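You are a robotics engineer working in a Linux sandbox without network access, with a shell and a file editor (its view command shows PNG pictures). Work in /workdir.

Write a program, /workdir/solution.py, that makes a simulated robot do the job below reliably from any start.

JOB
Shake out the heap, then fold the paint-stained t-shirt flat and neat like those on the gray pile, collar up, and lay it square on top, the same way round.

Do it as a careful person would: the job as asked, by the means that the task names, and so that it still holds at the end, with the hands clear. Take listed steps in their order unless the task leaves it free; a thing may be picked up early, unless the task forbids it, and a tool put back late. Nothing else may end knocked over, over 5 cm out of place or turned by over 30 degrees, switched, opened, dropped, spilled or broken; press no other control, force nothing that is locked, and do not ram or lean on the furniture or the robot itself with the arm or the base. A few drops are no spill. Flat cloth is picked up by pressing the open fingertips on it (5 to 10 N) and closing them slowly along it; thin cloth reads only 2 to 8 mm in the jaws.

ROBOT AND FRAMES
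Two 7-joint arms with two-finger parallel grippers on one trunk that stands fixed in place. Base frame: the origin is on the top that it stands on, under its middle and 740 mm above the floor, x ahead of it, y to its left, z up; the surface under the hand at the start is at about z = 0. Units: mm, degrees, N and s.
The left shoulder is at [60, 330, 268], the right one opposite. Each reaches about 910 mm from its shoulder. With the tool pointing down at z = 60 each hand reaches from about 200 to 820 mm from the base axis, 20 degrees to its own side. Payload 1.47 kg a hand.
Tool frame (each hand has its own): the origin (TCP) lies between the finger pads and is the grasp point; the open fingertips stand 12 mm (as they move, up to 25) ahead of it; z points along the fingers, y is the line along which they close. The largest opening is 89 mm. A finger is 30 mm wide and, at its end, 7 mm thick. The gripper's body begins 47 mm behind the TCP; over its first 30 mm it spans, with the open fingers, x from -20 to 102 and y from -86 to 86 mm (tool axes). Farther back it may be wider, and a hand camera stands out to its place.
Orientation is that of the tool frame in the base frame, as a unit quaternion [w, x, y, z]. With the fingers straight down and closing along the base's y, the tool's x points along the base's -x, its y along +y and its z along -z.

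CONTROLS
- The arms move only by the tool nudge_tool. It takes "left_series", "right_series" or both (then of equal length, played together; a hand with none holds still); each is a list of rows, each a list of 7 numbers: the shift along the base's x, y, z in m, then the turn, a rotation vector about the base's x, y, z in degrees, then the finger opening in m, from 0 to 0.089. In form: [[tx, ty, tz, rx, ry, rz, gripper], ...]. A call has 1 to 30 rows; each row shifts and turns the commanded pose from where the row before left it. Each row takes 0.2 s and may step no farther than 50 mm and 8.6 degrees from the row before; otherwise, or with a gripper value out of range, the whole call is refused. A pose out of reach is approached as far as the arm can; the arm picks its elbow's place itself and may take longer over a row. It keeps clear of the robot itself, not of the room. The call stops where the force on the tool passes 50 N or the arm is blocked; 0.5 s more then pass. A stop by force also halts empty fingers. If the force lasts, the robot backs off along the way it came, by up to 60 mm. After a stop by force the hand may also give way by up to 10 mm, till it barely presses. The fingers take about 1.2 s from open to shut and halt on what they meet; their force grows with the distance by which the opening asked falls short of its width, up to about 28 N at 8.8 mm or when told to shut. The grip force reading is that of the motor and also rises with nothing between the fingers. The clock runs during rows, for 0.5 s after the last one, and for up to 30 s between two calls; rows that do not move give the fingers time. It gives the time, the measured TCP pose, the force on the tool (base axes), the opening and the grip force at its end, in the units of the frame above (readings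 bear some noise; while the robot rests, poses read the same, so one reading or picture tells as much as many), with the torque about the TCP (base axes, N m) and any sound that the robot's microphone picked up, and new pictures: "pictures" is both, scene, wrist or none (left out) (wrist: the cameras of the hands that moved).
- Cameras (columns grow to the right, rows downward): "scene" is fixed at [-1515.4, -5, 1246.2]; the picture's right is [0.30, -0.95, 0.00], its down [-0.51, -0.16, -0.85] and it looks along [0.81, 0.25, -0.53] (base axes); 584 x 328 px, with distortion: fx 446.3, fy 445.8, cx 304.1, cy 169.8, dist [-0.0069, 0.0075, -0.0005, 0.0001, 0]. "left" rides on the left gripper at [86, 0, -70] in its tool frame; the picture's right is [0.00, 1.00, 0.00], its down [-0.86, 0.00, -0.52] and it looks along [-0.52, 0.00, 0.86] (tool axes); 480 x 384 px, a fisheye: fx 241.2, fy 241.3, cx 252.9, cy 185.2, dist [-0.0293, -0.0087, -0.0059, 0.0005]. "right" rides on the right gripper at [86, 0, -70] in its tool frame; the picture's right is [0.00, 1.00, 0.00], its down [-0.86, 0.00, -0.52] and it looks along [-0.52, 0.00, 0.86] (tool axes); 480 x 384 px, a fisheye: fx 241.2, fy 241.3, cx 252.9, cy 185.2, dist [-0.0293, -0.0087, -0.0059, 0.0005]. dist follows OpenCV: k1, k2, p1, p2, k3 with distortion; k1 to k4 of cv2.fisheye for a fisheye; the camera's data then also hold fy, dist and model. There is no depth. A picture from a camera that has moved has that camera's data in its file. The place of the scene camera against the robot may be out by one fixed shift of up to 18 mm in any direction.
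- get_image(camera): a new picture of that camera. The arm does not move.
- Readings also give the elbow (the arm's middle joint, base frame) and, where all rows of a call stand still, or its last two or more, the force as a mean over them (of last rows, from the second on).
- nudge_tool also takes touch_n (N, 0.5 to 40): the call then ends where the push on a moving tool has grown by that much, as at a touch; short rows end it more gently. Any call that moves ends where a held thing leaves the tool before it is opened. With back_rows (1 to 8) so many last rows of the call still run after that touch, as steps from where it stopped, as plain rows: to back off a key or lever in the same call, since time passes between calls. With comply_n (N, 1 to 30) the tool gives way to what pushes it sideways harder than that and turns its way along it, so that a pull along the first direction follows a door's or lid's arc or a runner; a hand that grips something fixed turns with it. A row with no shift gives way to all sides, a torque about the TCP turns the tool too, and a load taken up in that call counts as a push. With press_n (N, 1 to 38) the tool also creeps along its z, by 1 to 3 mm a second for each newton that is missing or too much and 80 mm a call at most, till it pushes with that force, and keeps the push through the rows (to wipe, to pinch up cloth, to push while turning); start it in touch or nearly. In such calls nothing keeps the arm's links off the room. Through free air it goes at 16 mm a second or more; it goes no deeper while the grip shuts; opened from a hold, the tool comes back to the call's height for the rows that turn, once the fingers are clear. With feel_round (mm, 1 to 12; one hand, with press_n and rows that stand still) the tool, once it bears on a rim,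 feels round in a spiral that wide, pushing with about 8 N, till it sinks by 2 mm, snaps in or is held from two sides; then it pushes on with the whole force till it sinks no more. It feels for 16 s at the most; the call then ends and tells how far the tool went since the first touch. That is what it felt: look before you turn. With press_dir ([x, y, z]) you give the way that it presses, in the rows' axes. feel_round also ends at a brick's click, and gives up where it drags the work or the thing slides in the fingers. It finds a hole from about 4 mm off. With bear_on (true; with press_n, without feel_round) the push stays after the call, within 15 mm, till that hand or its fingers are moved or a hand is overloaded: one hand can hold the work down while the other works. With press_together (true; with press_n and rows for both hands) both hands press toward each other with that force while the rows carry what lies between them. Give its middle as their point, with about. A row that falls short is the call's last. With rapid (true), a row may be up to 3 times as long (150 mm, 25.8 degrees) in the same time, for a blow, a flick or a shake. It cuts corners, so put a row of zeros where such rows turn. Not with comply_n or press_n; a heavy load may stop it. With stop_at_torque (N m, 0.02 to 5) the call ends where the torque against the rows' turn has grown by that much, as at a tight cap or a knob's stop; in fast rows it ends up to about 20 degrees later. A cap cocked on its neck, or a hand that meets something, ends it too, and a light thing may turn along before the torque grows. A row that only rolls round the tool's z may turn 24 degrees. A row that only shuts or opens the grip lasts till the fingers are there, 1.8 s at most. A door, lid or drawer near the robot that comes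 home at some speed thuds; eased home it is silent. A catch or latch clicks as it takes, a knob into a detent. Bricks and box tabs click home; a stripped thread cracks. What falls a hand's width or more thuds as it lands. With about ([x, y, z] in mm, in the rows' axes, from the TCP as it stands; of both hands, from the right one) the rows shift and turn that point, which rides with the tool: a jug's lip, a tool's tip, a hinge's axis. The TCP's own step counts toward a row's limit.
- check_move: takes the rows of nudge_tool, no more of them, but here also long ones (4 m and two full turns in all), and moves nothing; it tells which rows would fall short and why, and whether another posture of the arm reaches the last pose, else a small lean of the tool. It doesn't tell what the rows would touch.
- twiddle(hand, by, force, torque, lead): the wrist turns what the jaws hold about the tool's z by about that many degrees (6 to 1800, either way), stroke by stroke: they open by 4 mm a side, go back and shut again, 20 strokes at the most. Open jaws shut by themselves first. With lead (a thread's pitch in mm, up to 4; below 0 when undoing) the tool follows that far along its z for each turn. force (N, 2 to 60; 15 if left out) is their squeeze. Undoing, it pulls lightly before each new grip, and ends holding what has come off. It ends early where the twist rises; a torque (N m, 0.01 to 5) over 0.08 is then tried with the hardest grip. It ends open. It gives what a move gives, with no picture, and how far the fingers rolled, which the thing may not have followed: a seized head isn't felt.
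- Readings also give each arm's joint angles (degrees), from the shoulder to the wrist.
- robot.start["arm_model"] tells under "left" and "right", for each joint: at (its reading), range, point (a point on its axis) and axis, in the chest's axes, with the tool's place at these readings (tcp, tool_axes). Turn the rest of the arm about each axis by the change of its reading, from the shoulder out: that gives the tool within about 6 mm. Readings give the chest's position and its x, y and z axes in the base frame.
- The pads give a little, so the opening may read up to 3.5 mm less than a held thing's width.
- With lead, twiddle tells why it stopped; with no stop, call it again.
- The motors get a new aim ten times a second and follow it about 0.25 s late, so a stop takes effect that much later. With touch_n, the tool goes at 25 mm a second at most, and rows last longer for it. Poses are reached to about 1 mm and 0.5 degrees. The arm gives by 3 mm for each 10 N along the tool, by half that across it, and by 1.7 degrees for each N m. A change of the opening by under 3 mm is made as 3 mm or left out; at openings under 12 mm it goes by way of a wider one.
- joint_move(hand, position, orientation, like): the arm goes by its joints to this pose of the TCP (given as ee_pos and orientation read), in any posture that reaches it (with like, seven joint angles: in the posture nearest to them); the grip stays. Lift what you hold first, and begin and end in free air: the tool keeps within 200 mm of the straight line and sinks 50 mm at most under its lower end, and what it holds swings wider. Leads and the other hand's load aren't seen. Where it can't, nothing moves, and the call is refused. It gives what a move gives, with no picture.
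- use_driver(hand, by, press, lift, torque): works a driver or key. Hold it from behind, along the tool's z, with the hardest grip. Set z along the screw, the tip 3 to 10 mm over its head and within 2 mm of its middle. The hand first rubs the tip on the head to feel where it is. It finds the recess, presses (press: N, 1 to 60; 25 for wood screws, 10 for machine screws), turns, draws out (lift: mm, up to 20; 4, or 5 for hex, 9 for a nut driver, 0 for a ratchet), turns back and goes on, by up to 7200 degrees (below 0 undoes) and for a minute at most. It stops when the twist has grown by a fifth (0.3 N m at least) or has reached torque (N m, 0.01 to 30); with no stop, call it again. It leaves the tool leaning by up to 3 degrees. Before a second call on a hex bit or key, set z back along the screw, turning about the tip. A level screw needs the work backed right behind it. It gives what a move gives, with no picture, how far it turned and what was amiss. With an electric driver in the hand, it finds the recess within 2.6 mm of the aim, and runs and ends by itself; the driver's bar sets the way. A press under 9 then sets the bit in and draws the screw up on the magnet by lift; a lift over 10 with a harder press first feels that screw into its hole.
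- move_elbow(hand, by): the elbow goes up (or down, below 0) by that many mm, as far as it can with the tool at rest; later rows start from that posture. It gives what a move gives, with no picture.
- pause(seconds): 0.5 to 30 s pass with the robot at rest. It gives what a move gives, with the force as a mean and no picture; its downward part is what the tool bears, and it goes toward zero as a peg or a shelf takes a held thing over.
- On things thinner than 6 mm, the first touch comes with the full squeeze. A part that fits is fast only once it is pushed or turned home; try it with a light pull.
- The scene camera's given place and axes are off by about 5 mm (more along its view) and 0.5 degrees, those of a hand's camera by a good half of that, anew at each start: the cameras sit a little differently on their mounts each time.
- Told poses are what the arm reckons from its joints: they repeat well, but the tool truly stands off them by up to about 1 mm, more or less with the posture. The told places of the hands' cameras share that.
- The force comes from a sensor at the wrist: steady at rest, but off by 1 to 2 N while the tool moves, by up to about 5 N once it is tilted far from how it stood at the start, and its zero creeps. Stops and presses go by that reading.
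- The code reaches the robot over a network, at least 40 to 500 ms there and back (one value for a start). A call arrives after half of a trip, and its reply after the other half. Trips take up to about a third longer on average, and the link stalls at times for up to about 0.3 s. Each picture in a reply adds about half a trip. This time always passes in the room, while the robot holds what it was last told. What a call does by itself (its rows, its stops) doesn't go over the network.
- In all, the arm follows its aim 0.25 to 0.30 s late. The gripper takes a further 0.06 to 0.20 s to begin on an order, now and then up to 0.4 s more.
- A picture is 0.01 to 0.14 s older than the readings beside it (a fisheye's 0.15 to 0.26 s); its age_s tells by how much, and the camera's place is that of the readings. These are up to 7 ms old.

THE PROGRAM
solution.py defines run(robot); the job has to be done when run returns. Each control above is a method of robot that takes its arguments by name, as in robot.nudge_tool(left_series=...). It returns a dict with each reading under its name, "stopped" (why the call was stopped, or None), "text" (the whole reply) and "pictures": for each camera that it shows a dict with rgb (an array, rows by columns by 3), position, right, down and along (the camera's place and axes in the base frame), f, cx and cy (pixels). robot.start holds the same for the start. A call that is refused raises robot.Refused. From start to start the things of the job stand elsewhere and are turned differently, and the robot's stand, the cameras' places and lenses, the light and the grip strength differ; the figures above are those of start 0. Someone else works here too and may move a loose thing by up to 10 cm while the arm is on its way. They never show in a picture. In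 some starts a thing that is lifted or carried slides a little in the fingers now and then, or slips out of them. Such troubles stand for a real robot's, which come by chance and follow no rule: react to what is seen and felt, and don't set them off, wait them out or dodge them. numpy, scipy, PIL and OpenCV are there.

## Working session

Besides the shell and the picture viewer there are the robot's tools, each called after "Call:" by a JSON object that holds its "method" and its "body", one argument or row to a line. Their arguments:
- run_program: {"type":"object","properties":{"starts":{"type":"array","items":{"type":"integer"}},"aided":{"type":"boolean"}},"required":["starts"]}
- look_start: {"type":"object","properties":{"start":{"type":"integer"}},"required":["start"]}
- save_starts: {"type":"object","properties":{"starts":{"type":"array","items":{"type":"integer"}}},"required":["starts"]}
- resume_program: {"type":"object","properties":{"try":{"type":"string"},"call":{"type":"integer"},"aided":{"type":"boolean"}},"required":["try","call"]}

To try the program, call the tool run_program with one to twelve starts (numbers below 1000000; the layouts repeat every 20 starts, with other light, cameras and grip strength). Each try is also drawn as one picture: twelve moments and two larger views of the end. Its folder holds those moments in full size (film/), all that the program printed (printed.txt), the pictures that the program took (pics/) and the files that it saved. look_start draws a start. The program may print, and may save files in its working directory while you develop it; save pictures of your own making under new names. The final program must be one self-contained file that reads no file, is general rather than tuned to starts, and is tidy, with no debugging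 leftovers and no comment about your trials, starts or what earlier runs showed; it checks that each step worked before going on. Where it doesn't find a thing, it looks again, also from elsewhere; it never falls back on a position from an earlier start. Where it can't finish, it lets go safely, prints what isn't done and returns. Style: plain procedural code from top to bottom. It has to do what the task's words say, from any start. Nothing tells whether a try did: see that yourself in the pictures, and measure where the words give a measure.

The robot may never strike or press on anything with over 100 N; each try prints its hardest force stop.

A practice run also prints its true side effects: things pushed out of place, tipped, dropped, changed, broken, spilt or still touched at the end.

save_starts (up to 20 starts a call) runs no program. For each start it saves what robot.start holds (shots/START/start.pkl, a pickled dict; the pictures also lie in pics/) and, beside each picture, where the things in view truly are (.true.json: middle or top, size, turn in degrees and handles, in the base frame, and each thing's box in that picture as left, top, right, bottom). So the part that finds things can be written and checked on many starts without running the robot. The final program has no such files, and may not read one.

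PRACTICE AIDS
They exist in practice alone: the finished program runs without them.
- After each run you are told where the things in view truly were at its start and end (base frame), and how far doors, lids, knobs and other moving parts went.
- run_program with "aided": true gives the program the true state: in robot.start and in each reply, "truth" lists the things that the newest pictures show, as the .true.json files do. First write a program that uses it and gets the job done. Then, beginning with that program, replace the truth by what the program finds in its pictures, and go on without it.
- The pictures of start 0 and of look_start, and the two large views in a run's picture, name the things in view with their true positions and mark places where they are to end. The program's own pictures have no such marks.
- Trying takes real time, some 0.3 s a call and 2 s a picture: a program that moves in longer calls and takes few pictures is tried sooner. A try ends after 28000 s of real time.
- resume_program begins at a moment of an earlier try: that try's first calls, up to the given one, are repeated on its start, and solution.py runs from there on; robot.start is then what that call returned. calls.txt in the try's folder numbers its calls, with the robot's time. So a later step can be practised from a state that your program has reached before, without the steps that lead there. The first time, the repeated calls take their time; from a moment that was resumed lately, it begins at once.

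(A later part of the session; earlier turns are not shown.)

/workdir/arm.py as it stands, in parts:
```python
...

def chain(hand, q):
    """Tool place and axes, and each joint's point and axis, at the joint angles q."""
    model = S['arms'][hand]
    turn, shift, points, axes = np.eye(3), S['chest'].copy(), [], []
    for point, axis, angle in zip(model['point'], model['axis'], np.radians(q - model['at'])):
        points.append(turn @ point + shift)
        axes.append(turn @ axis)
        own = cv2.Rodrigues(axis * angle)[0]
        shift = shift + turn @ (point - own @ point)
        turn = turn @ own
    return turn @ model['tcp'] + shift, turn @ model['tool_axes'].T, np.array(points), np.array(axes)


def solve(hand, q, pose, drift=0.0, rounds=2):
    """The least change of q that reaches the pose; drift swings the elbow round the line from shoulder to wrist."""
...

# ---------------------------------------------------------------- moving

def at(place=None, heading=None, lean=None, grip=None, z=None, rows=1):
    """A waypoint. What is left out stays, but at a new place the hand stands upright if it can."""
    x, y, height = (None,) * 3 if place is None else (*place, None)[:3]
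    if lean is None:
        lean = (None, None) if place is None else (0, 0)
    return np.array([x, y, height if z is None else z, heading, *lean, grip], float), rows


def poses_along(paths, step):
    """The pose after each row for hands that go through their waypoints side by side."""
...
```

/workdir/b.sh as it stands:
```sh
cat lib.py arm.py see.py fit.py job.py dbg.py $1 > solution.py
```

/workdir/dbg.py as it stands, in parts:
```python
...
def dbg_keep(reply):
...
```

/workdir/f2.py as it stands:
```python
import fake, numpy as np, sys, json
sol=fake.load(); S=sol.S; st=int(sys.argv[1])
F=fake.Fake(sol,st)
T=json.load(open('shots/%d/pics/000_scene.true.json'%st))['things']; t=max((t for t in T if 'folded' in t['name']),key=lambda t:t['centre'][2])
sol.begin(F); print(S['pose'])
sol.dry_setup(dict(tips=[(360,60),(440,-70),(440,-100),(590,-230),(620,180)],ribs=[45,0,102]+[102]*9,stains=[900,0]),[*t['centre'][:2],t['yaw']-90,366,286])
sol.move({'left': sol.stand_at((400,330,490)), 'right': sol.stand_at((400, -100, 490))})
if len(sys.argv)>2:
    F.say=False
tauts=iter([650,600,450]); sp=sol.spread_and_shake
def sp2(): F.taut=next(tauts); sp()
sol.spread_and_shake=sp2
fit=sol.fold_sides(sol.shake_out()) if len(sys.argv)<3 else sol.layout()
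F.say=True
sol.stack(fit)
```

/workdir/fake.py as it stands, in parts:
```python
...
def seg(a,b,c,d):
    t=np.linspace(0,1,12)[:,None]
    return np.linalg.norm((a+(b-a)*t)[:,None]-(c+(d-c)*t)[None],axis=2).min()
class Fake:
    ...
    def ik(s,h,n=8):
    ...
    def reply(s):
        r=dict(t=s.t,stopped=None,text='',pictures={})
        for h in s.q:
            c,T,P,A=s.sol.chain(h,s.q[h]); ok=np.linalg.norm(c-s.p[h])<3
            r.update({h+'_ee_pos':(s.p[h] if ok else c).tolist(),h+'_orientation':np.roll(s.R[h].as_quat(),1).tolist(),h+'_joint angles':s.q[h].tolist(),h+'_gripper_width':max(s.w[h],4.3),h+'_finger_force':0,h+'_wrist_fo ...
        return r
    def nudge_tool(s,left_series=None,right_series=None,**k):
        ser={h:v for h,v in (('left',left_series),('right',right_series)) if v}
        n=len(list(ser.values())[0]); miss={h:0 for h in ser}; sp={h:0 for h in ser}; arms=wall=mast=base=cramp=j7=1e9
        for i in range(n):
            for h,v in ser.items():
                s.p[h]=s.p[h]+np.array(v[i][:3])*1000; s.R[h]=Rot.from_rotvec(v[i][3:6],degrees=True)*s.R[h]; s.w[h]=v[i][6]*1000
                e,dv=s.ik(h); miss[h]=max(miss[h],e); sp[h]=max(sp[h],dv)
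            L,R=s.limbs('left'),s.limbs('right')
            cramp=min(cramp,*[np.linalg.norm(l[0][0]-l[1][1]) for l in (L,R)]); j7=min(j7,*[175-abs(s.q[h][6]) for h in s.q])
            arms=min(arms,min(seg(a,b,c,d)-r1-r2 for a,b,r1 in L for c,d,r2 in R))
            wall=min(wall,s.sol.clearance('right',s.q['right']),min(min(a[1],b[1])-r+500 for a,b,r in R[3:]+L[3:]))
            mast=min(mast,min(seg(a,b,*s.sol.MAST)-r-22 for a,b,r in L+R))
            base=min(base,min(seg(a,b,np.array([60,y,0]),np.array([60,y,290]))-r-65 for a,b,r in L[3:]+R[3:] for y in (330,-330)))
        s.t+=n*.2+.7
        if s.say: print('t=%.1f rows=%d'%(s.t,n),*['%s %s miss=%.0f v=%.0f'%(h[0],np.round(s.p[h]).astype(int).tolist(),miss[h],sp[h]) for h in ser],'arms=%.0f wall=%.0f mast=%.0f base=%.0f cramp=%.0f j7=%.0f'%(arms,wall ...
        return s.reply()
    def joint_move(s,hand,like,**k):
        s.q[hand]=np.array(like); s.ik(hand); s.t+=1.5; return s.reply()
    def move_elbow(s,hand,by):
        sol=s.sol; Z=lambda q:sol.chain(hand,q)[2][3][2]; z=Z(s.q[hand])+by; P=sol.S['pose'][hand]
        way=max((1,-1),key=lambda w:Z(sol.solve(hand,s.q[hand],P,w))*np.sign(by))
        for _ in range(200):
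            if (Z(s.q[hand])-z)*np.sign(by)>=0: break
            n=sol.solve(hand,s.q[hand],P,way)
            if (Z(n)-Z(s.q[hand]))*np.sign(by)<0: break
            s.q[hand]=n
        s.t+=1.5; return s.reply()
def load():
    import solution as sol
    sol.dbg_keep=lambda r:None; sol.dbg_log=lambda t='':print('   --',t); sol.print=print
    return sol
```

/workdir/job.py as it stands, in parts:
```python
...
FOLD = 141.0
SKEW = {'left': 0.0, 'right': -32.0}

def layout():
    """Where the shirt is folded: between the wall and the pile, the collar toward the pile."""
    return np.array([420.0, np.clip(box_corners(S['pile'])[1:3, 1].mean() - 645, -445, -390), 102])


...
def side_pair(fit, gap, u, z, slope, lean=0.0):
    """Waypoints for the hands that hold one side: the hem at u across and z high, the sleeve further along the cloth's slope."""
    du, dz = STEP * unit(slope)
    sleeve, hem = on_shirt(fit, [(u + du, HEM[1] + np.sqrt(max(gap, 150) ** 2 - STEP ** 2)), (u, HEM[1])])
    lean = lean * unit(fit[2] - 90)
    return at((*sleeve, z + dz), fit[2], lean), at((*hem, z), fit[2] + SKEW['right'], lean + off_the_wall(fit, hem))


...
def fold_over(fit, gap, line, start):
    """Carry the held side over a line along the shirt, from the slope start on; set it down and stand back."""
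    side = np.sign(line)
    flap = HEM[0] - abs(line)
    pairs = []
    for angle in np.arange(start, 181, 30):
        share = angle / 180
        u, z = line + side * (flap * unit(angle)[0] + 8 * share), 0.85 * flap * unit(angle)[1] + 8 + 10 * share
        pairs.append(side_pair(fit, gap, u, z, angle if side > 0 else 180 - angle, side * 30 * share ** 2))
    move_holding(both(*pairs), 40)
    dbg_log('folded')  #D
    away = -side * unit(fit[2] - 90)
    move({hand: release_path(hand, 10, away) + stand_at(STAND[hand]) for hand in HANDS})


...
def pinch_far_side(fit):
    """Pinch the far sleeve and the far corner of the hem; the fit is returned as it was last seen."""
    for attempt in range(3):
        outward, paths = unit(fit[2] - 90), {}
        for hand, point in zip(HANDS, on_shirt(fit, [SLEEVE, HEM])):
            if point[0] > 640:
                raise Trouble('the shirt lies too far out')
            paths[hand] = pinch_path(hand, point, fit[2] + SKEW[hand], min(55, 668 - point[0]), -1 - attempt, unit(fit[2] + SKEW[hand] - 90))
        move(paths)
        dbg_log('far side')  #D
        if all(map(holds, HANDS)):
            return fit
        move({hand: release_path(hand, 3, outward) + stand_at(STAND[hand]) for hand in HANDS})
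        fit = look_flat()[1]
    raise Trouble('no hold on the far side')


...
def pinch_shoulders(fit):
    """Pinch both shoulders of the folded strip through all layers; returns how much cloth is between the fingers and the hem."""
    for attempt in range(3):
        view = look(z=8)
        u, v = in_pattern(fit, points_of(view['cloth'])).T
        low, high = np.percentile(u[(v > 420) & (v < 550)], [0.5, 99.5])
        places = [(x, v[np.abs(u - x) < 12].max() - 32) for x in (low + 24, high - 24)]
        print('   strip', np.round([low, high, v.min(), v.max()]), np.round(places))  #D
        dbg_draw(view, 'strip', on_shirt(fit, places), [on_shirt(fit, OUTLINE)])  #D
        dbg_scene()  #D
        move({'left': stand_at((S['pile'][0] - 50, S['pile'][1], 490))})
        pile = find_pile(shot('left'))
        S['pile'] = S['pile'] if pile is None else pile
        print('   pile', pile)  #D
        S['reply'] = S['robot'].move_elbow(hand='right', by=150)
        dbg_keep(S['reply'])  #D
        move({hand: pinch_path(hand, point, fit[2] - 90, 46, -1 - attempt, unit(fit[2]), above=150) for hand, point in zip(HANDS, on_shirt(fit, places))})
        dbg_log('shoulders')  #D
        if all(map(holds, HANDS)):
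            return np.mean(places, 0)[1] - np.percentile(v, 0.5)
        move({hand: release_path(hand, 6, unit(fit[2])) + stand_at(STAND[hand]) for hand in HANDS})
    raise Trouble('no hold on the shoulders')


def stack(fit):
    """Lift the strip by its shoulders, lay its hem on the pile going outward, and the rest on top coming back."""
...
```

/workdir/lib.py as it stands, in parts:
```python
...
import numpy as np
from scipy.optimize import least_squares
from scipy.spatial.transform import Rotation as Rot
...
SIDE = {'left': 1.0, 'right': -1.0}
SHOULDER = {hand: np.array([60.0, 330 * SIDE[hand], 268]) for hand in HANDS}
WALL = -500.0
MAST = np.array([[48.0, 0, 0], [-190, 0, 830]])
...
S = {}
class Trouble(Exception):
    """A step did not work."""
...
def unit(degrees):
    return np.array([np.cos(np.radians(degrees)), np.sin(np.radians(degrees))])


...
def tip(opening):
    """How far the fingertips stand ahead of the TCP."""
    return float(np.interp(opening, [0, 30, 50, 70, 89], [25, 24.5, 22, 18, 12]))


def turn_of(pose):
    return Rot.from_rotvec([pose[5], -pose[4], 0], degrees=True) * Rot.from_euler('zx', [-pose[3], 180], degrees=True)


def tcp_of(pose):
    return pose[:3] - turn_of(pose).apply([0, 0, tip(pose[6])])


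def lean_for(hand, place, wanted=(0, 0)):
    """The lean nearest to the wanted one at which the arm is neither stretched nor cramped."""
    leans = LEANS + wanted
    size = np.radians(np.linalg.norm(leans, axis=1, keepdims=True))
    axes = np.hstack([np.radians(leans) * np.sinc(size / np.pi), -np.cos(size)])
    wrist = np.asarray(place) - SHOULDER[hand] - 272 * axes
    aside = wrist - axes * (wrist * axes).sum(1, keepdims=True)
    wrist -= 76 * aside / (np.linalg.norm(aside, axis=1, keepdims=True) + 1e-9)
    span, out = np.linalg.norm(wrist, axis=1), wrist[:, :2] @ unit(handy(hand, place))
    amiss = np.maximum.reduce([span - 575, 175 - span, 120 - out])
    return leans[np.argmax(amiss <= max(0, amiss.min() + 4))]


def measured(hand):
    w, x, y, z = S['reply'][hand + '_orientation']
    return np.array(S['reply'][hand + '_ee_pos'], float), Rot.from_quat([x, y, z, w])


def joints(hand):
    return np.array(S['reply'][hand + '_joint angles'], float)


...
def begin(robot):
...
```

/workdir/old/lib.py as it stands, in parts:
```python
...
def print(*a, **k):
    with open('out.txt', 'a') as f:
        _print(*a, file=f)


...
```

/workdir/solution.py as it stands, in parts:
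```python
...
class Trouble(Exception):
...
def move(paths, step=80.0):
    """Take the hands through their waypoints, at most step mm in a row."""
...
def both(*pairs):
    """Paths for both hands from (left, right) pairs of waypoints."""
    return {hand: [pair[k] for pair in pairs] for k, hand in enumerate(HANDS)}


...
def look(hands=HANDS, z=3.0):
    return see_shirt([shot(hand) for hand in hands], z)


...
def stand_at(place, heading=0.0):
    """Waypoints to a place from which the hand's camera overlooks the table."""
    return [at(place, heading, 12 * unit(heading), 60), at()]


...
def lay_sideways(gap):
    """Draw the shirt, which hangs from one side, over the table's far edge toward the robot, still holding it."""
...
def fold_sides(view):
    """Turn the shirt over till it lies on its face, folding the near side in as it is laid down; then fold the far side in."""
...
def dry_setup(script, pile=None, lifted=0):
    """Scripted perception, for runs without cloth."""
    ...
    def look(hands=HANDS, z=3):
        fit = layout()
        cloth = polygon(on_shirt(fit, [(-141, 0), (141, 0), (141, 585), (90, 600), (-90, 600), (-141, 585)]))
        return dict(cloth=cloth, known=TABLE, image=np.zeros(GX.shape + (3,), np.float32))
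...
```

```bash
cd /workdir; cp arm.py old/arm2.py; python - <<'EOF'
s=open('arm.py').read()
a=s.index('def chain('); b=s.index('# ---------------------------------------------------------------- moving')
new='''def cross(a, b):
    return a[..., [1, 2, 0]] * b[..., [2, 0, 1]] - a[..., [2, 0, 1]] * b[..., [1, 2, 0]]


def chain(hand, q):
    """Tool place and axes, and each joint's point and axis, at the joint angles q (one posture or several)."""
    model = S['arms'][hand]
    angles, spin = np.radians(q - model['at'])[..., None, None], cross(np.eye(3), model['axis'][:, None])
    owns = np.eye(3) + np.sin(angles) * spin + (1 - np.cos(angles)) * (spin @ spin)
    turn, place, points, axes = np.eye(3), model['point'][0] + S['chest'] + 0 * q[..., :3], [], []
    for k, link in enumerate(np.diff([*model['point'], model['tcp']], axis=0)):
        turn = turn @ owns[..., k, :, :]
        points.append(place)
        axes.append(turn @ model['axis'][k])
        place = place + turn @ link
    return place, turn @ model['tool_axes'].T, np.stack(points, -2), np.stack(axes, -2)


def follow(hand, postures, goal, aim, swing=0.0):
    """One step of least joint motion toward a tool pose, as the arm takes it; swing moves the elbow aside meanwhile."""
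    place, turn, points, axes = chain(hand, postures)
    error = np.hstack([goal - place, 150 * cross(turn.transpose(0, 2, 1), aim.T).sum(1)])
    error *= np.minimum(1, 60 / (np.linalg.norm(error, axis=1, keepdims=True) + 1e-9))
    effects = np.concatenate([cross(axes, place[:, None] - points), 300 * axes], 2)
    change = np.degrees(effects @ np.linalg.solve(effects.transpose(0, 2, 1) @ effects + 200 * np.eye(6), error[..., None]))[..., 0]
    if np.any(swing):
        idle = np.linalg.svd(effects)[0][..., -1]
        drift = (idle[:, :3, None] * cross(axes[:, :3], points[:, 3:4] - points[:, :3])).sum(1)
        change += idle * (swing * np.sign((drift * cross(points[:, 4] - points[:, 0], points[:, 3] - points[:, 0])).sum(1)))[:, None]
    return np.clip(postures + change, *S['arms'][hand]['range'].T), points, axes


def clearance(hand, postures, points, axes):
    """How far elbow, forearm and wrist stay from the wall, the mast and the other arm's side, and the last joint from its stop."""
    elbow, wrist = points[:, 3], points[:, 4]
    bulge = elbow + 115 * SIDE[hand] * axes[:, 3]
    beads = np.array([bulge, bulge + 0.4 * (wrist - bulge), elbow, (elbow + wrist) / 2, wrist])
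    along = (MAST[1] - MAST[0]) / np.linalg.norm(MAST[1] - MAST[0])
    room = np.minimum(beads[..., 1] - WALL, np.linalg.norm(cross(beads - MAST[0], along), axis=2) - 30) - np.array([[25], [35], [55], [55], [80]])
    own_side = SIDE[hand] * elbow[:, 1] - np.clip(0.5 * SIDE[hand] * wrist[:, 1] - 60, -100, 100)
    return np.minimum.reduce([room.min(0), own_side, 2 * (S['arms'][hand]['range'][6, 1] - np.abs(postures[:, 6]))])


def keep_clear(hand, poses):
    """Swing the elbow aside first if these poses would bring the arm near the wall or the mast."""
    poses = np.array(poses)
    way = np.r_[0, np.cumsum(np.maximum(np.linalg.norm(np.diff(poses[:, :3], axis=0), axis=1), 4 * np.linalg.norm(np.diff(poses[:, 3:6], axis=0), axis=1)) + 1e-3)]
    fine = np.array([np.interp(np.linspace(0, way[-1], int(way[-1] / 22) + 2), way, column) for column in poses.T]).T
    goals, aims = tcp_of(fine), turn_of(fine).as_matrix()
    swings = np.arange(-14, 15)
    postures = np.tile(joints(hand), (len(swings), 1))
    for share in [0.75] * 8 + [0]:
        postures, points, axes = follow(hand, postures, goals[0], aims[0], share * swings)
    ahead, gaps, heights, now = postures, np.inf, points[:, 3, 2], clearance(hand, postures, points, axes)
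    for goal, aim in zip([*goals[1:], goals[-1]], [*aims[1:], aims[-1]]):
        last, (ahead, points, axes) = ahead, follow(hand, ahead, goal, aim)
        gaps = np.minimum(gaps, clearance(hand, last, points, axes))
    gaps = minimum_filter1d(gaps, 3)
    if gaps[14] > 15:
        return
    scores, steady = np.full(len(swings), -np.inf), {}
    for k, swing in enumerate(swings):
        passed = np.linspace(14, k, abs(swing) + 1).astype(int)
        rises = np.diff(heights[passed])
        steady[k] = (rises > 1.5).all() or (rises < -1.5).all()
        if (steady[k] or poses[0, 2] > 110) and now[passed].min() > min(now[14], 5) - 3:
            scores[k] = min(gaps[k], 50) - abs(swing) - 6 * (swing != 0)
    best = scores.argmax()
    if gaps[best] < 15: print('   TIGHT', hand, np.round(gaps[[14, best]]), np.round(poses[0]), np.round(poses[-1]))  #D
    if gaps[best] < -20:
        raise Trouble('the %s arm has no room' % hand)
    if best == 14:
        return
    if steady[best]:
        S['reply'] = S['robot'].move_elbow(hand=hand, by=float(heights[best] - heights[14]))
    else:
        place, turn = S['aim'][hand]
        S['reply'] = S['robot'].joint_move(hand=hand, position=place.tolist(), orientation=np.roll(turn.as_quat(), 1).tolist(), like=postures[best].tolist())
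    dbg_keep(S['reply'])  #D
    print('   swivel', hand, swings[best], np.round(gaps[[14, best]]), 'elbow' if steady[best] else 'joint', 'err', np.abs(joints(hand) - postures[best]).max().round())  #D


'''
open('arm.py','w').write(s[:a]+new+s[b:])
s=open('lib.py').read()
s=s.replace("from scipy.optimize","from scipy.ndimage import minimum_filter1d\nfrom scipy.optimize")
s=s.replace("return float(np.interp(opening, [0, 30, 50, 70, 89], [25, 24.5, 22, 18, 12]))","return np.interp(opening, [0, 30, 50, 70, 89], [25, 24.5, 22, 18, 12])")
s=s.replace("""    return Rot.from_rotvec([pose[5], -pose[4], 0], degrees=True) * Rot.from_euler('zx', [-pose[3], 180], degrees=True)""",
"""    heading, x, y = np.asarray(pose, float).T[3:6]
    return Rot.from_rotvec(np.array([y, -x, 0 * x]).T, degrees=True) * Rot.from_rotvec(180 * np.array([*unit(heading / 2), 0 * x]).T, degrees=True)""")
s=s.replace("return pose[:3] - turn_of(pose).apply([0, 0, tip(pose[6])])","return pose[..., :3] - turn_of(pose).apply([0, 0, 1]) * tip(pose[..., 6:])")
open('lib.py','w').write(s)
EOF
sh b.sh dry.py; cat > t6.py <<'EOF'
import fake,numpy as np,time
from scipy.spatial.transform import Rotation as Rot
sol=fake.load(); F=fake.Fake(sol,8); sol.begin(F)
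p=np.array([1,2,3,77,10,-20,30.])
print((sol.turn_of(p)*(Rot.from_rotvec([p[5], -p[4], 0], degrees=True) * Rot.from_euler('zx', [-p[3], 180], degrees=True)).inv()).magnitude(), sol.tcp_of(p), sol.tcp_of(np.array([p,p])))
for h in sol.HANDS: print(sol.chain(h,sol.joints(h))[0], sol.measured(h)[0], sol.chain(h,np.array([[-52,-58,31,156,35,71,-112.]]))[0])
for j4 in (150,155,160,165,170,175):
    P=sol.chain('right',np.array([0,0,0,j4,0,0,0.]))[2]; print(j4,np.linalg.norm(P[4]-sol.SHOULDER['right']))
t=time.process_time(); sol.keep_clear('right',sol.poses_along({'right':[sol.at((600,-380,0),70),sol.at((300,-380,200),70)]},60)['right']); print(time.process_time()-t)
EOF
python t6.py
```

```text
2.268975866462693e-16 [-3.16833353 10.33666706 25.65777964] [[-3.16833353 10.33666706 25.65777964]
 [-3.16833353 10.33666706 25.65777964]]
[386.99873367 252.10034933 335.56339758] [386.8 252.9 335.4] [[339.03429725 379.68934408 233.87251418]]
[382.19975742 -85.6754945  292.31933713] [382.4 -86.2 292.2] [[ 339.07432504 -379.53910927  233.7267066 ]]
150 293.0595583458857
155 267.998832201649
160 242.54785456850345
165 216.79727705734518
170 190.8616988740972
175 164.89788950406313
   swivel right -6 [-55.  16.] joint err 0.0
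0.017382006999999977
```

```bash
cd /workdir; python - <<'EOF'
s=open('lib.py').read()
s=s.replace("175 - span","235 - span")
open('lib.py','w').write(s)
s=open('job.py').read()
s=s.replace("SKEW = {'left': 0.0, 'right': -32.0}","SKEW = -32.0").replace("at((*sleeve, z + dz), fit[2], lean)","at((*sleeve, z + dz), fit[2] + SKEW, lean)").replace("SKEW['right']","SKEW").replace("SKEW[hand]","SKEW")
s=s.replace("""        S['reply'] = S['robot'].move_elbow(hand='right', by=150)
        dbg_keep(S['reply'])  #D
""","")
open('job.py','w').write(s)
s=open('fake.py').read()
s=s.replace("""                s.p[h]=s.p[h]+np.array(v[i][:3])*1000; s.R[h]=Rot.from_rotvec(v[i][3:6],degrees=True)*s.R[h]; s.w[h]=v[i][6]*1000
                e,dv=s.ik(h); miss[h]=max(miss[h],e); sp[h]=max(sp[h],dv)
""","""                q0=s.q[h]
                for sub in range(4):
                    s.p[h]=s.p[h]+np.array(v[i][:3])*250; s.R[h]=Rot.from_rotvec(np.array(v[i][3:6])/4,degrees=True)*s.R[h]; s.w[h]=v[i][6]*1000
                    e,dv=s.ik(h)
                miss[h]=max(miss[h],e); sp[h]=max(sp[h],np.abs(s.q[h]-q0).max())
""")
s=s.replace("s.sol.clearance('right',s.q['right'])","min(min(a[1],b[1])-r+500+13 for a,b,r in R[:3])")
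s=s.replace("cramp-145","cramp-205")
s=s.replace("if s.say: print(","if s.say==True or (s.say and (max(miss.values())>3 or min(arms,wall,mast,base,cramp-205,j7+7)<10)): print(")
a=s.index("    def move_elbow"); b=s.index("def load")
s=s[:a]+"""    def move_elbow(s,hand,by):
        sol=s.sol; Z=lambda q:sol.chain(hand,q)[2][3][2]; z=Z(s.q[hand])+by
        go=lambda w:sol.follow(hand,s.q[hand][None],s.p[hand],s.R[hand].as_matrix(),np.array([w*.7]))[0][0]
        way=max((1,-1),key=lambda w:Z(go(w))*np.sign(by))
        for _ in range(300):
            if (Z(s.q[hand])-z)*np.sign(by)>=0: break
            n=go(way)
            if (Z(n)-Z(s.q[hand]))*np.sign(by)<0: break
            s.q[hand]=n
        s.t+=1.5; return s.reply()
"""+s[b:]
open('fake.py','w').write(s)
s=open('f2.py').read()
s=s.replace("if len(sys.argv)>2:\n    F.say=False","F.say=True if len(sys.argv)>2 else 2").replace(" if len(sys.argv)<3 else sol.layout()","").replace("F.say=True\nsol.stack","sol.stack").replace("; print(S['pose'])","")
open('f2.py','w').write(s+"print('T',F.t)\n")
EOF
sh b.sh dry.py; for s in 10 8 2; do echo == $s; python f2.py $s 2>&1 | grep -v "gap\|stains\|fit \|edge\|pile"; done
```

```text
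== 10
t=3.5 rows=14 l [396, 330, 510] miss=0 v=12 r [396, -100, 510] miss=0 v=14 arms=168 wall=38 mast=259 base=192 cramp=418 j7=48 
   swivel right -7 [-5. 49.] joint err 0.0
   -- pinched
   -- pinched
   -- pinched
   turn ('left', 0)
   -- pinched
   turn ('right', 50)
   -- pinched
   swivel right 10 [-20.  23.] joint err 0.0
   -- folded
   swivel right -13 [-4. 53.] joint err 0.0
   -- far side
   swivel right -2 [-35.  90.] elbow err 0.0
   swivel right 1 [12. 24.] elbow err 0.0
   -- folded
   -- far side
   swivel left 3 [ 0. 69.] elbow err 0.0
   swivel right -4 [ 3. 27.] elbow err 0.0
   -- folded
   strip [-141.  140.   -1.  601.] [[-117.  563.]
 [ 116.  563.]]
   swivel right 9 [-5. 54.] elbow err 1.0
t=156.0 rows=19 l [192, 130, 25] miss=0 v=14 r [417, 185, 24] miss=0 v=15 arms=-47 wall=123 mast=39 base=89 cramp=270 j7=144   <<<<
   -- shoulders
t=162.7 rows=30 l [327, 591, 664] miss=0 v=13 r [390, 355, 643] miss=0 v=11 arms=-31 wall=123 mast=47 base=143 cramp=267 j7=51   <<<<
   -- hanging
   -- hem down
   swivel right 10 [-10.  50.] elbow err 1.0
   -- top down
   TIGHT right [-70.  15.] [289. 345. 178. -74.   8.  18.  36.] [ 430. -270.  480.    0.   12.    0.   60.]
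   swivel right -6 [-70.  15.] elbow err 0.0
   -- done
T 179.00000000000006
== 8
t=3.5 rows=14 l [396, 330, 510] miss=0 v=12 r [396, -100, 510] miss=0 v=14 arms=167 wall=31 mast=248 base=201 cramp=416 j7=30 
   swivel right -8 [-9. 54.] joint err 0.0
   -- pinched
   -- pinched
   -- pinched
   turn ('left', 0)
   -- pinched
   TIGHT right [15. 15.] [ 600. -370.  680.   35.   55.   -5.    0.] [ 330. -370.  240.   35.   10.    0.    0.]
   turn ('right', 50)
   -- pinched
   swivel right 11 [-24.  24.] joint err 0.0
   -- folded
   swivel right -14 [-2. 91.] joint err 0.0
   -- far side
   TIGHT right [-127.   11.] [ 600. -334.  620.   58.   45.    0.    0.] [ 346. -379.  212.   70.   12.    0.    0.]
   swivel right -2 [-127.   11.] elbow err 0.0
   swivel right 2 [ 2. 28.] elbow err 0.0
   -- folded
   -- far side
   swivel right -5 [ 1. 30.] elbow err 0.0
   -- folded
   swivel right 2 [13. 25.] elbow err 0.0
   strip [-141.  140.   -1.  601.] [[-117.  563.]
 [ 116.  563.]]
   swivel right 9 [-4. 59.] elbow err 1.0
t=156.0 rows=19 l [192, 130, 25] miss=0 v=14 r [417, 185, 24] miss=0 v=16 arms=-35 wall=123 mast=78 base=86 cramp=236 j7=107   <<<<
   -- shoulders
t=162.7 rows=30 l [368, 607, 663] miss=0 v=14 r [297, 371, 643] miss=0 v=12 arms=-15 wall=123 mast=37 base=115 cramp=235 j7=50   <<<<
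   -- hanging
   -- hem down
   swivel left -1 [15. 83.] elbow err 0.0
   swivel right 14 [-34.  41.] elbow err 1.0
   -- top down
t=176.7 rows=7 l [271, 654, 194] miss=0 v=11 r [192, 420, 199] miss=0 v=4 arms=-2 wall=123 mast=40 base=-10 cramp=338 j7=32   <<<<
   TIGHT right [-62. -29.] [195. 433. 180. -80.   8.  32.  36.] [ 430. -270.  480.    0.   12.    0.   60.]
Traceback (most recent call last):
  File "/workdir/f2.py", line 13, in <module>
    sol.stack(fit)
    ~~~~~~~~~^^^^^
  File "/workdir/solution.py", line 863, in stack
  File "/workdir/solution.py", line 235, in move
    keep_clear(hand, poses[hand])
    ~~~~~~~~~~^^^^^^^^^^^^^^^^^^^
  File "/workdir/solution.py", line 181, in keep_clear
    raise Trouble('the %s arm has no room' % hand)
solution.Trouble: the right arm has no room
== 2
t=3.5 rows=14 l [396, 330, 510] miss=0 v=11 r [396, -100, 510] miss=0 v=14 arms=147 wall=66 mast=251 base=202 cramp=419 j7=39 
   -- pinched
   -- pinched
   swivel right -5 [11. 53.] joint err 0.0
   -- pinched
   TIGHT right [14. 14.] [ 600. -370.  680.   35.   55.   -5.    0.] [ 330. -370.  240.   35.   10.    0.    0.]
   turn ('left', 0)
   -- pinched
   TIGHT right [13. 13.] [ 600. -370.  680.   35.   55.   -5.    0.] [ 330. -370.  240.   35.   10.    0.    0.]
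   turn ('right', 50)
   -- pinched
   swivel right -3 [-54.  40.] elbow err 0.0
   swivel right 8 [-15.  19.] joint err 0.0
   -- folded
   swivel right -14 [-13.  40.] joint err 0.0
   -- far side
   swivel right -1 [-42.  69.] elbow err 0.0
   TIGHT right [-119.    2.] [ 600. -389.  620.   58.   45.   -5.    0.] [ 346. -434.  212.   70.   13.  -13.    0.]
   swivel right -1 [-119.    2.] elbow err 0.0
   swivel right 3 [-4. 30.] elbow err 0.0
   -- folded
   -- far side
   TIGHT left [0. 0.] [599.  86.  -1.  70.   0.   0.   0.] [325.  28.  18.  70.  29.   6.   0.]
   swivel right 5 [ 0. 34.] elbow err 0.0
t=146.1 rows=13 l [312, 25, 40] miss=0 v=67 r [494, -400, 39] miss=0 v=57 arms=245 wall=40 mast=153 base=182 cramp=297 j7=0   <<<<
   -- folded
   swivel left 11 [ 0. 54.] elbow err 0.0
   TIGHT right [-57.   6.] [ 507. -400.   18.   70.   31.   -1.    0.] [ 430. -270.  480.    0.   12.    0.   60.]
   swivel right -4 [-57.   6.] elbow err 0.0
   strip [-141.  140.   -1.  601.] [[-117.  564.]
 [ 116.  562.]]
   swivel right 10 [-28.  57.] elbow err 1.0
t=159.9 rows=18 l [191, 80, 25] miss=0 v=15 r [417, 129, 24] miss=0 v=19 arms=-16 wall=123 mast=67 base=118 cramp=262 j7=144   <<<<
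   -- shoulders
t=166.6 rows=30 l [330, 428, 663] miss=109 v=34 r [355, 196, 657] miss=0 v=9 arms=3 wall=123 mast=77 base=146 cramp=264 j7=62   <<<<
   -- hanging
   -- hem down
   swivel right 8 [-11.  57.] elbow err 1.0
   -- top down
   swivel right -7 [-70.  29.] elbow err 0.0
   -- done
T 183.70000000000005
```

```bash
cd /workdir; cat > t7.py <<'EOF'
import fake,numpy as np,sys,json
sol=fake.load(); F=fake.Fake(sol,8); sol.begin(F); S=sol.S
from solution import *
def swiv(hand,P):
    n=P[:,4]-SHOULDER[hand]; n/=np.linalg.norm(n,axis=1,keepdims=True); e=P[:,3]-SHOULDER[hand]
    l=np.cross([0,0,1.],n); l/=np.linalg.norm(l,axis=1,keepdims=True); u=np.cross(n,l)
    return -SIDE[hand]*np.degrees(np.arctan2((e*l).sum(1),(e*u).sum(1)))
def study(hand,poses):
    poses=np.array(poses)
    way = np.r_[0, np.cumsum(np.maximum(np.linalg.norm(np.diff(poses[:, :3], axis=0), axis=1), 4 * np.linalg.norm(np.diff(poses[:, 3:6], axis=0), axis=1)) + 1e-3)]
    fine = np.array([np.interp(np.linspace(0, way[-1], int(way[-1] / 15) + 2), way, column) for column in poses.T]).T
    goals, aims = tcp_of(fine), turn_of(fine).as_matrix()
    swings=np.arange(-40,41,1.); Q=np.tile(joints(hand),(len(swings),1))
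    for s in [0.2]*20+[0,0]: Q,P,A=sol.follow(hand,Q,goals[0],aims[0],s*swings)
    s0=swiv(hand,P); g=np.inf; Q0=Q.copy()
    for a,b in zip([*goals,goals[-1]],[*aims,aims[-1]]):
        L=Q; Q,P,A=sol.follow(hand,Q,a,b); g=np.minimum(g,sol.clearance(hand,L,P,A))
    s1=swiv(hand,P)
    ks=[np.argmin(abs(s0-t)) for t in range(-10,61,5)]
    print(hand,np.round(poses[0][:6]).astype(int),'->',np.round(poses[-1][:6]).astype(int),'now',round(s0[40]),'j1',round(Q0[40,0]))
    print('   s0 ',*['%4d'%s0[k] for k in ks]); print('   s1 ',*['%4d'%s1[k] for k in ks]); print('   gap',*['%4d'%g[k] for k in ks])
kc=sol.keep_clear
def kc2(hand,poses):
    if hand==sys.argv[2] and S.get('on'): study(hand,poses)
    kc(hand,poses)
sol.keep_clear=kc2
st=int(sys.argv[1]); T=json.load(open('shots/%d/pics/000_scene.true.json'%st))['things']; t=max((t for t in T if 'folded' in t['name']),key=lambda t:t['centre'][2])
sol.dry_setup(dict(tips=[],ribs=[102]*9,stains=[900,0]),[*t['centre'][:2],t['yaw']-90,366,286]); F.say=2
sol.move({'left': sol.stand_at((400,330,490)), 'right': sol.stand_at((400, -100, 490))})
move(both((at((600, 100, 680), 80, grip=0), at((600, -370, 680), 35, grip=0))))
S['on']=1
lay_sideways(465)
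stack(fold_sides(sol.look()))
EOF
python t7.py 2 right 2>&1 | grep -v "stains\|fit \|edge\|pile"
```

```text
   swivel right -11 [ 6. 49.] joint err 0.0
right [ 600 -370  680   35   55   -5] -> [ 346 -434  212   70   13  -13] now 8 j1 -27
   s0    -9   -5    0    4   10   15   20   25   29   33   38   43   49   55   61
   s1   -24  -15   -4    6   17   25   32   39   43   49   63   46   52   57   63
   gap  -26    3   22    9   -3  -16  -26  -37  -44    6  -24   19    4  -10  -23
   swivel right 6 [-3. 20.] joint err 0.0
right [ 346 -434  212   70   13  -13] -> [ 323 -439   18   70  -26  -23] now -7 j1 -6
   s0    -9   -4    0    4    9   16   20   25   30   35   39   44   49   55   60
   s1     0    0   -1   -2   -3   -6   -8  -13  -29   14   23   31   39   46   53
   gap   24   19   14    9    3   -8  -20  -43 -103   58   42   25   10   -4  -17
   -- folded
right [ 323 -439   18   70  -26  -23] -> [ 430 -270  480    0   12    0] now 0 j1 -6
   s0   -10   -5    0    5    9   15   20   25   29   35   39   43   43   43   43
   s1    48   32    8  -10  -20  -27   56   62   66   71   75   78   78   78   78
   gap  -35   -7   24  -18  -47  -67   44   90   81   66   51   36   36   36   36
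right [ 430 -270  480    0   12    0] -> [ 606 -379   -1   70    0    0] now 10 j1 -8
   s0   -10   -5    0    4   10   15   19   25   30   35   40   45   48   54   60
   s1    14    9    5    1   -2   -5   -8  -12  -15  -18  -22  -26  -28  -33   29
   gap  -10    3   16   17    0  -16  -27  -42  -53  -63  -73  -84  -89 -101   65
   swivel right 3 [-7. 16.] joint err 0.0
   -- far side
right [ 606 -379   -1   70    0    0] -> [ 600 -389  620   58   45   -5] now 4 j1 2
   s0    -9   -4    0    5   10   14   20   25   29   35   39   43   51   56   58
   s1     5    2   -1   -4   -8  -12  -20  -28   29   37   42   48   56   61   64
   gap  -28   -7   13   17    6   -3  -20  -37   37   78   83   74   52   41   35
right [ 600 -389  620   58   45   -5] -> [ 600 -389  620   58   45   -5] now -4 j1 8
   s0   -10   -4    0    5   10   14   20   24   30   35   40   43   49   55   61
   s1   -10   -4    0    5   10   14   21   24   30   35   40   43   49   55   61
   gap  -13   11   31   45   59   67   71   73   77   79   82   83   73   63   54
   swivel right -10 [10. 52.] joint err 0.0
right [ 600 -389  620   58   45   -5] -> [ 346 -434  212   70   13  -13] now 9 j1 -38
   s0   -10   -4    0    5   10   14   20   24   30   35   41   43   49   55   58
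   s1   -27  -14   -1   11   22   31   39   43  -50   45   51   53   58   64   67
   gap  -37    7   18    2  -11  -24  -38  -45 -115   22    6    0  -13  -25  -31
   swivel right 8 [-12.  20.] joint err 0.0
right [ 346 -434  212   70   13  -13] -> [ 323 -439   18   70  -26  -23] now -6 j1 -7
   s0   -10   -5    1    5   10   14   19   24   29   33   41   46   48   53   59
   s1     0    0   -2   -3   -4   -5   -8  -12  -23   10   26   33   37   44   51
   gap   25   20   13    8    2   -5  -16  -35  -84   60   38   21   14   -1  -14
   -- folded
right [ 323 -439   18   70  -26  -23] -> [ 430 -270  480    0   12    0] now -1 j1 -8
   s0    -9   -4    0    5   10   14   20   24   30   34   40   42   42   42   42
   s1    47   31    9  -11  -21  -26   56   61   66   70   75   77   77   77   77
   gap  -33   -5   23  -19  -49  -65   59   93   79   69   48   41   41   41   41
right [ 430 -270  480    0   12    0] -> [ 606 -379   -1   70    0    0] now 11 j1 -10
   s0    -9   -5    0    4    9   14   20   24   29   34   39   44   50   56   59
   s1    13   10    6    2   -1   -5   -9  -12  -15  -18  -21  -25  -30  -35   28
   gap   -7    1   14   19    2  -14  -30  -40  -51  -61  -71  -81  -93 -103   62
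   TIGHT right [-10.  15.] [ 430. -270.  480.    0.   12.    0.   60.] [ 606. -379.   -1.   70.    0.    0.    0.]
   swivel right 3 [-10.  15.] joint err 0.0
   -- far side
   swivel left -3 [ 0. 60.] elbow err 0.0
right [ 606 -379   -1   70    0    0] -> [ 507 -400   18   70   31   -1] now 3 j1 0
   s0    -9   -5    0    5    9   14   19   24   29   35   40   44   49   54   59
   s1    -1   -3   -8  -12  -14  -12   -7   -1    4   10   16   24   34   43   52
   gap  -26  -11  -26  -38  -40  -21    0    0    0    0    0    2   16   25    4
   TIGHT right [-22. -22.] [ 606. -379.   -1.   70.    0.    0.    0.] [ 507. -400.   18.   70.   31.   -1.    0.]
Traceback (most recent call last):
  File "/workdir/t7.py", line 33, in <module>
    stack(fold_sides(sol.look()))
          ~~~~~~~~~~^^^^^^^^^^^^
  File "/workdir/solution.py", line 793, in fold_sides
  File "/workdir/solution.py", line 738, in fold_over
    move_holding(both(*pairs), 40)
    ~~~~~~~~~~~~^^^^^^^^^^^^^^^^^^
  File "/workdir/solution.py", line 250, in move_holding
    move(paths, step)
    ~~~~^^^^^^^^^^^^^
  File "/workdir/solution.py", line 235, in move
    keep_clear(hand, poses[hand])
    ~~~~~~~~~~^^^^^^^^^^^^^^^^^^^
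  File "/workdir/t7.py", line 25, in kc2
    kc(hand,poses)
    ~~^^^^^^^^^^^^
  File "/workdir/solution.py", line 181, in keep_clear
    raise Trouble('the %s arm has no room' % hand)
solution.Trouble: the right arm has no room
```

```bash
cd /workdir; python - <<'EOF'
s=open('arm.py').read()
s=s.replace("np.array([[25], [35], [55], [55], [80]])","np.array([[20], [30], [55], [55], [80]])")
a=s.index("    swings = np.arange(-14, 15)"); b=s.index("# ---------------------------------------------------------------- moving")
s=s[:a]+'''    swings, own = np.arange(-30, 31), 30
    postures = np.tile(joints(hand), (len(swings), 1))
    for share in [0.3] * 12 + [0]:
        postures, points, axes = follow(hand, postures, goals[0], aims[0], share * swings)
    ahead, gaps, heights, now = postures, np.inf, points[:, 3, 2], clearance(hand, postures, points, axes)
    for goal, aim in zip([*goals[1:], goals[-1]], [*aims[1:], aims[-1]]):
        last, (ahead, points, axes) = ahead, follow(hand, ahead, goal, aim)
        gaps = np.minimum(gaps, clearance(hand, last, points, axes))
    gaps = minimum_filter1d(gaps, 3)
    if gaps[own] > 10:
        return
    scores, steady = np.full(len(swings), -np.inf), {}
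    for k, swing in enumerate(swings):
        passed = np.linspace(own, k, abs(swing) + 1).astype(int)
        rises = np.diff(heights[passed])
        steady[k] = (rises > 1.2).all() or (rises < -1.2).all()
        if (steady[k] or poses[0, 2] > 110) and now[passed].min() > min(now[own], 8) - 3:
            scores[k] = min(gaps[k], 28) - 0.15 * abs(postures[k, 0]) - 0.2 * abs(swing) - 3 * (swing != 0)
    best = scores.argmax()
    if gaps[best] < 10: print('   TIGHT', hand, np.round(gaps[[own, best]]), np.round(poses[0]), np.round(poses[-1]))  #D
    if gaps[best] < -15:
        raise Trouble('the %s arm has no room' % hand)
    if best == own:
        return
    if steady[best]:
        S['reply'] = S['robot'].move_elbow(hand=hand, by=float(heights[best] - heights[own]))
    else:
        place, turn = S['aim'][hand]
        S['reply'] = S['robot'].joint_move(hand=hand, position=place.tolist(), orientation=np.roll(turn.as_quat(), 1).tolist(), like=postures[best].tolist())
    dbg_keep(S['reply'])  #D
    print('   swivel', hand, swings[best], np.round(gaps[[own, best]]), 'elbow' if steady[best] else 'joint', 'j1', round(postures[best, 0]), 'err', np.abs(joints(hand) - postures[best]).max().round())  #D


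'''+s[b:]
open('arm.py','w').write(s)
s=open('job.py').read()
s=s.replace("side * 30 * share ** 2","(10 if side > 0 else -30) * share ** 2")
open('job.py','w').write(s)
s=open('fake.py').read()
s=s.replace("-r+500+13","-r+500+18")
s=s.replace("arms=min(arms,min(seg(a,b,c,d)-r1-r2 for a,b,r1 in L for c,d,r2 in R))","arms,which=min((arms,which),min((seg(a,b,c,d)-r1-r2,(i,j)) for i,(a,b,r1) in enumerate(L) for j,(c,d,r2) in enumerate(R)))").replace("arms=wall=mast=base=cramp=j7=1e9","arms=wall=mast=base=cramp=j7=1e9; which=()").replace("'arms=%.0f wall","which,'arms=%.0f wall")
open('fake.py','w').write(s)
EOF
sh b.sh dry.py; for s in 10 8 2; do echo == $s; python f2.py $s 2>&1 | grep -v "gap\|stains\|fit \|edge\|pile"; done
```

```text
== 10
t=3.5 rows=14 l [396, 330, 510] miss=0 v=12 r [396, -100, 510] miss=0 v=14 (6, 6) arms=168 wall=43 mast=259 base=192 cramp=418 j7=48 
   swivel right -7 [ 3. 35.] joint j1 1 err 0.0
   -- pinched
   -- pinched
   -- pinched
   turn ('left', 0)
   -- pinched
   turn ('right', 50)
   -- pinched
   swivel right 11 [ 5. 31.] joint j1 -3 err 0.0
   -- folded
   swivel right 4 [ 8. 28.] joint j1 0 err 0.0
   -- far side
   -- folded
   -- far side
   -- folded
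   strip [-141.  140.   -1.  601.] [[-117.  563.]
 [ 116.  563.]]
t=148.5 rows=19 l [192, 130, 25] miss=0 v=14 r [417, 185, 24] miss=0 v=34 (1, 1) arms=-28 wall=112 mast=103 base=89 cramp=236 j7=89   <<<<
   -- shoulders
t=155.2 rows=30 l [327, 591, 664] miss=0 v=13 r [390, 355, 643] miss=0 v=15 (1, 1) arms=-6 wall=123 mast=107 base=115 cramp=235 j7=79   <<<<
   -- hanging
   -- hem down
   -- top down
   swivel right -4 [-65.  21.] elbow j1 -67 err 0.0
   -- done
T 170.00000000000006
== 8
t=3.5 rows=14 l [396, 330, 510] miss=0 v=12 r [396, -100, 510] miss=0 v=14 (6, 6) arms=167 wall=36 mast=248 base=201 cramp=416 j7=30 
   swivel right -8 [-0. 37.] joint j1 0 err 0.0
   -- pinched
   -- pinched
   -- pinched
   turn ('left', 0)
   -- pinched
   turn ('right', 50)
   -- pinched
   swivel right 12 [ 4. 30.] joint j1 -2 err 0.0
   -- folded
   -- far side
   -- folded
   swivel right 8 [-10.  30.] joint j1 1 err 0.0
   -- far side
   -- folded
   strip [-141.  140.   -1.  601.] [[-117.  563.]
 [ 116.  563.]]
   -- shoulders
   -- hanging
   -- hem down
   swivel right 5 [ 9. 29.] elbow j1 -92 err 0.0
t=165.6 rows=14 l [305, 642, 87] miss=0 v=11 r [226, 410, 84] miss=0 v=3 (0, 1) arms=7 wall=128 mast=33 base=8 cramp=329 j7=26   <<<<
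   -- top down
t=167.7 rows=7 l [271, 654, 194] miss=0 v=14 r [192, 420, 199] miss=0 v=4 (0, 1) arms=-6 wall=128 mast=25 base=-12 cramp=325 j7=26   <<<<
   TIGHT right [-62. -24.] [195. 433. 180. -80.   8.  32.  36.] [ 430. -270.  480.    0.   12.    0.   60.]
Traceback (most recent call last):
  File "/workdir/f2.py", line 13, in <module>
    sol.stack(fit)
    ~~~~~~~~~^^^^^
  File "/workdir/solution.py", line 863, in stack
  File "/workdir/solution.py", line 235, in move
    keep_clear(hand, poses[hand])
    ~~~~~~~~~~^^^^^^^^^^^^^^^^^^^
  File "/workdir/solution.py", line 181, in keep_clear
    raise Trouble('the %s arm has no room' % hand)
solution.Trouble: the right arm has no room
== 2
t=3.5 rows=14 l [396, 330, 510] miss=0 v=11 r [396, -100, 510] miss=0 v=14 (6, 6) arms=147 wall=71 mast=251 base=202 cramp=419 j7=39 
   -- pinched
   -- pinched
   -- pinched
   turn ('left', 0)
   -- pinched
   turn ('right', 50)
   -- pinched
   swivel right 12 [-1. 28.] joint j1 0 err 0.0
   -- folded
   swivel right 5 [ 2. 24.] joint j1 6 err 0.0
   -- far side
   -- folded
   -- far side
   -- folded
   strip [-141.  140.   -1.  601.] [[-117.  564.]
 [ 116.  562.]]
   -- shoulders
   -- hanging
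   -- hem down
   swivel right -10 [ 9. 28.] joint j1 32 err 0.0
   -- top down
   -- done
T 168.70000000000005
```

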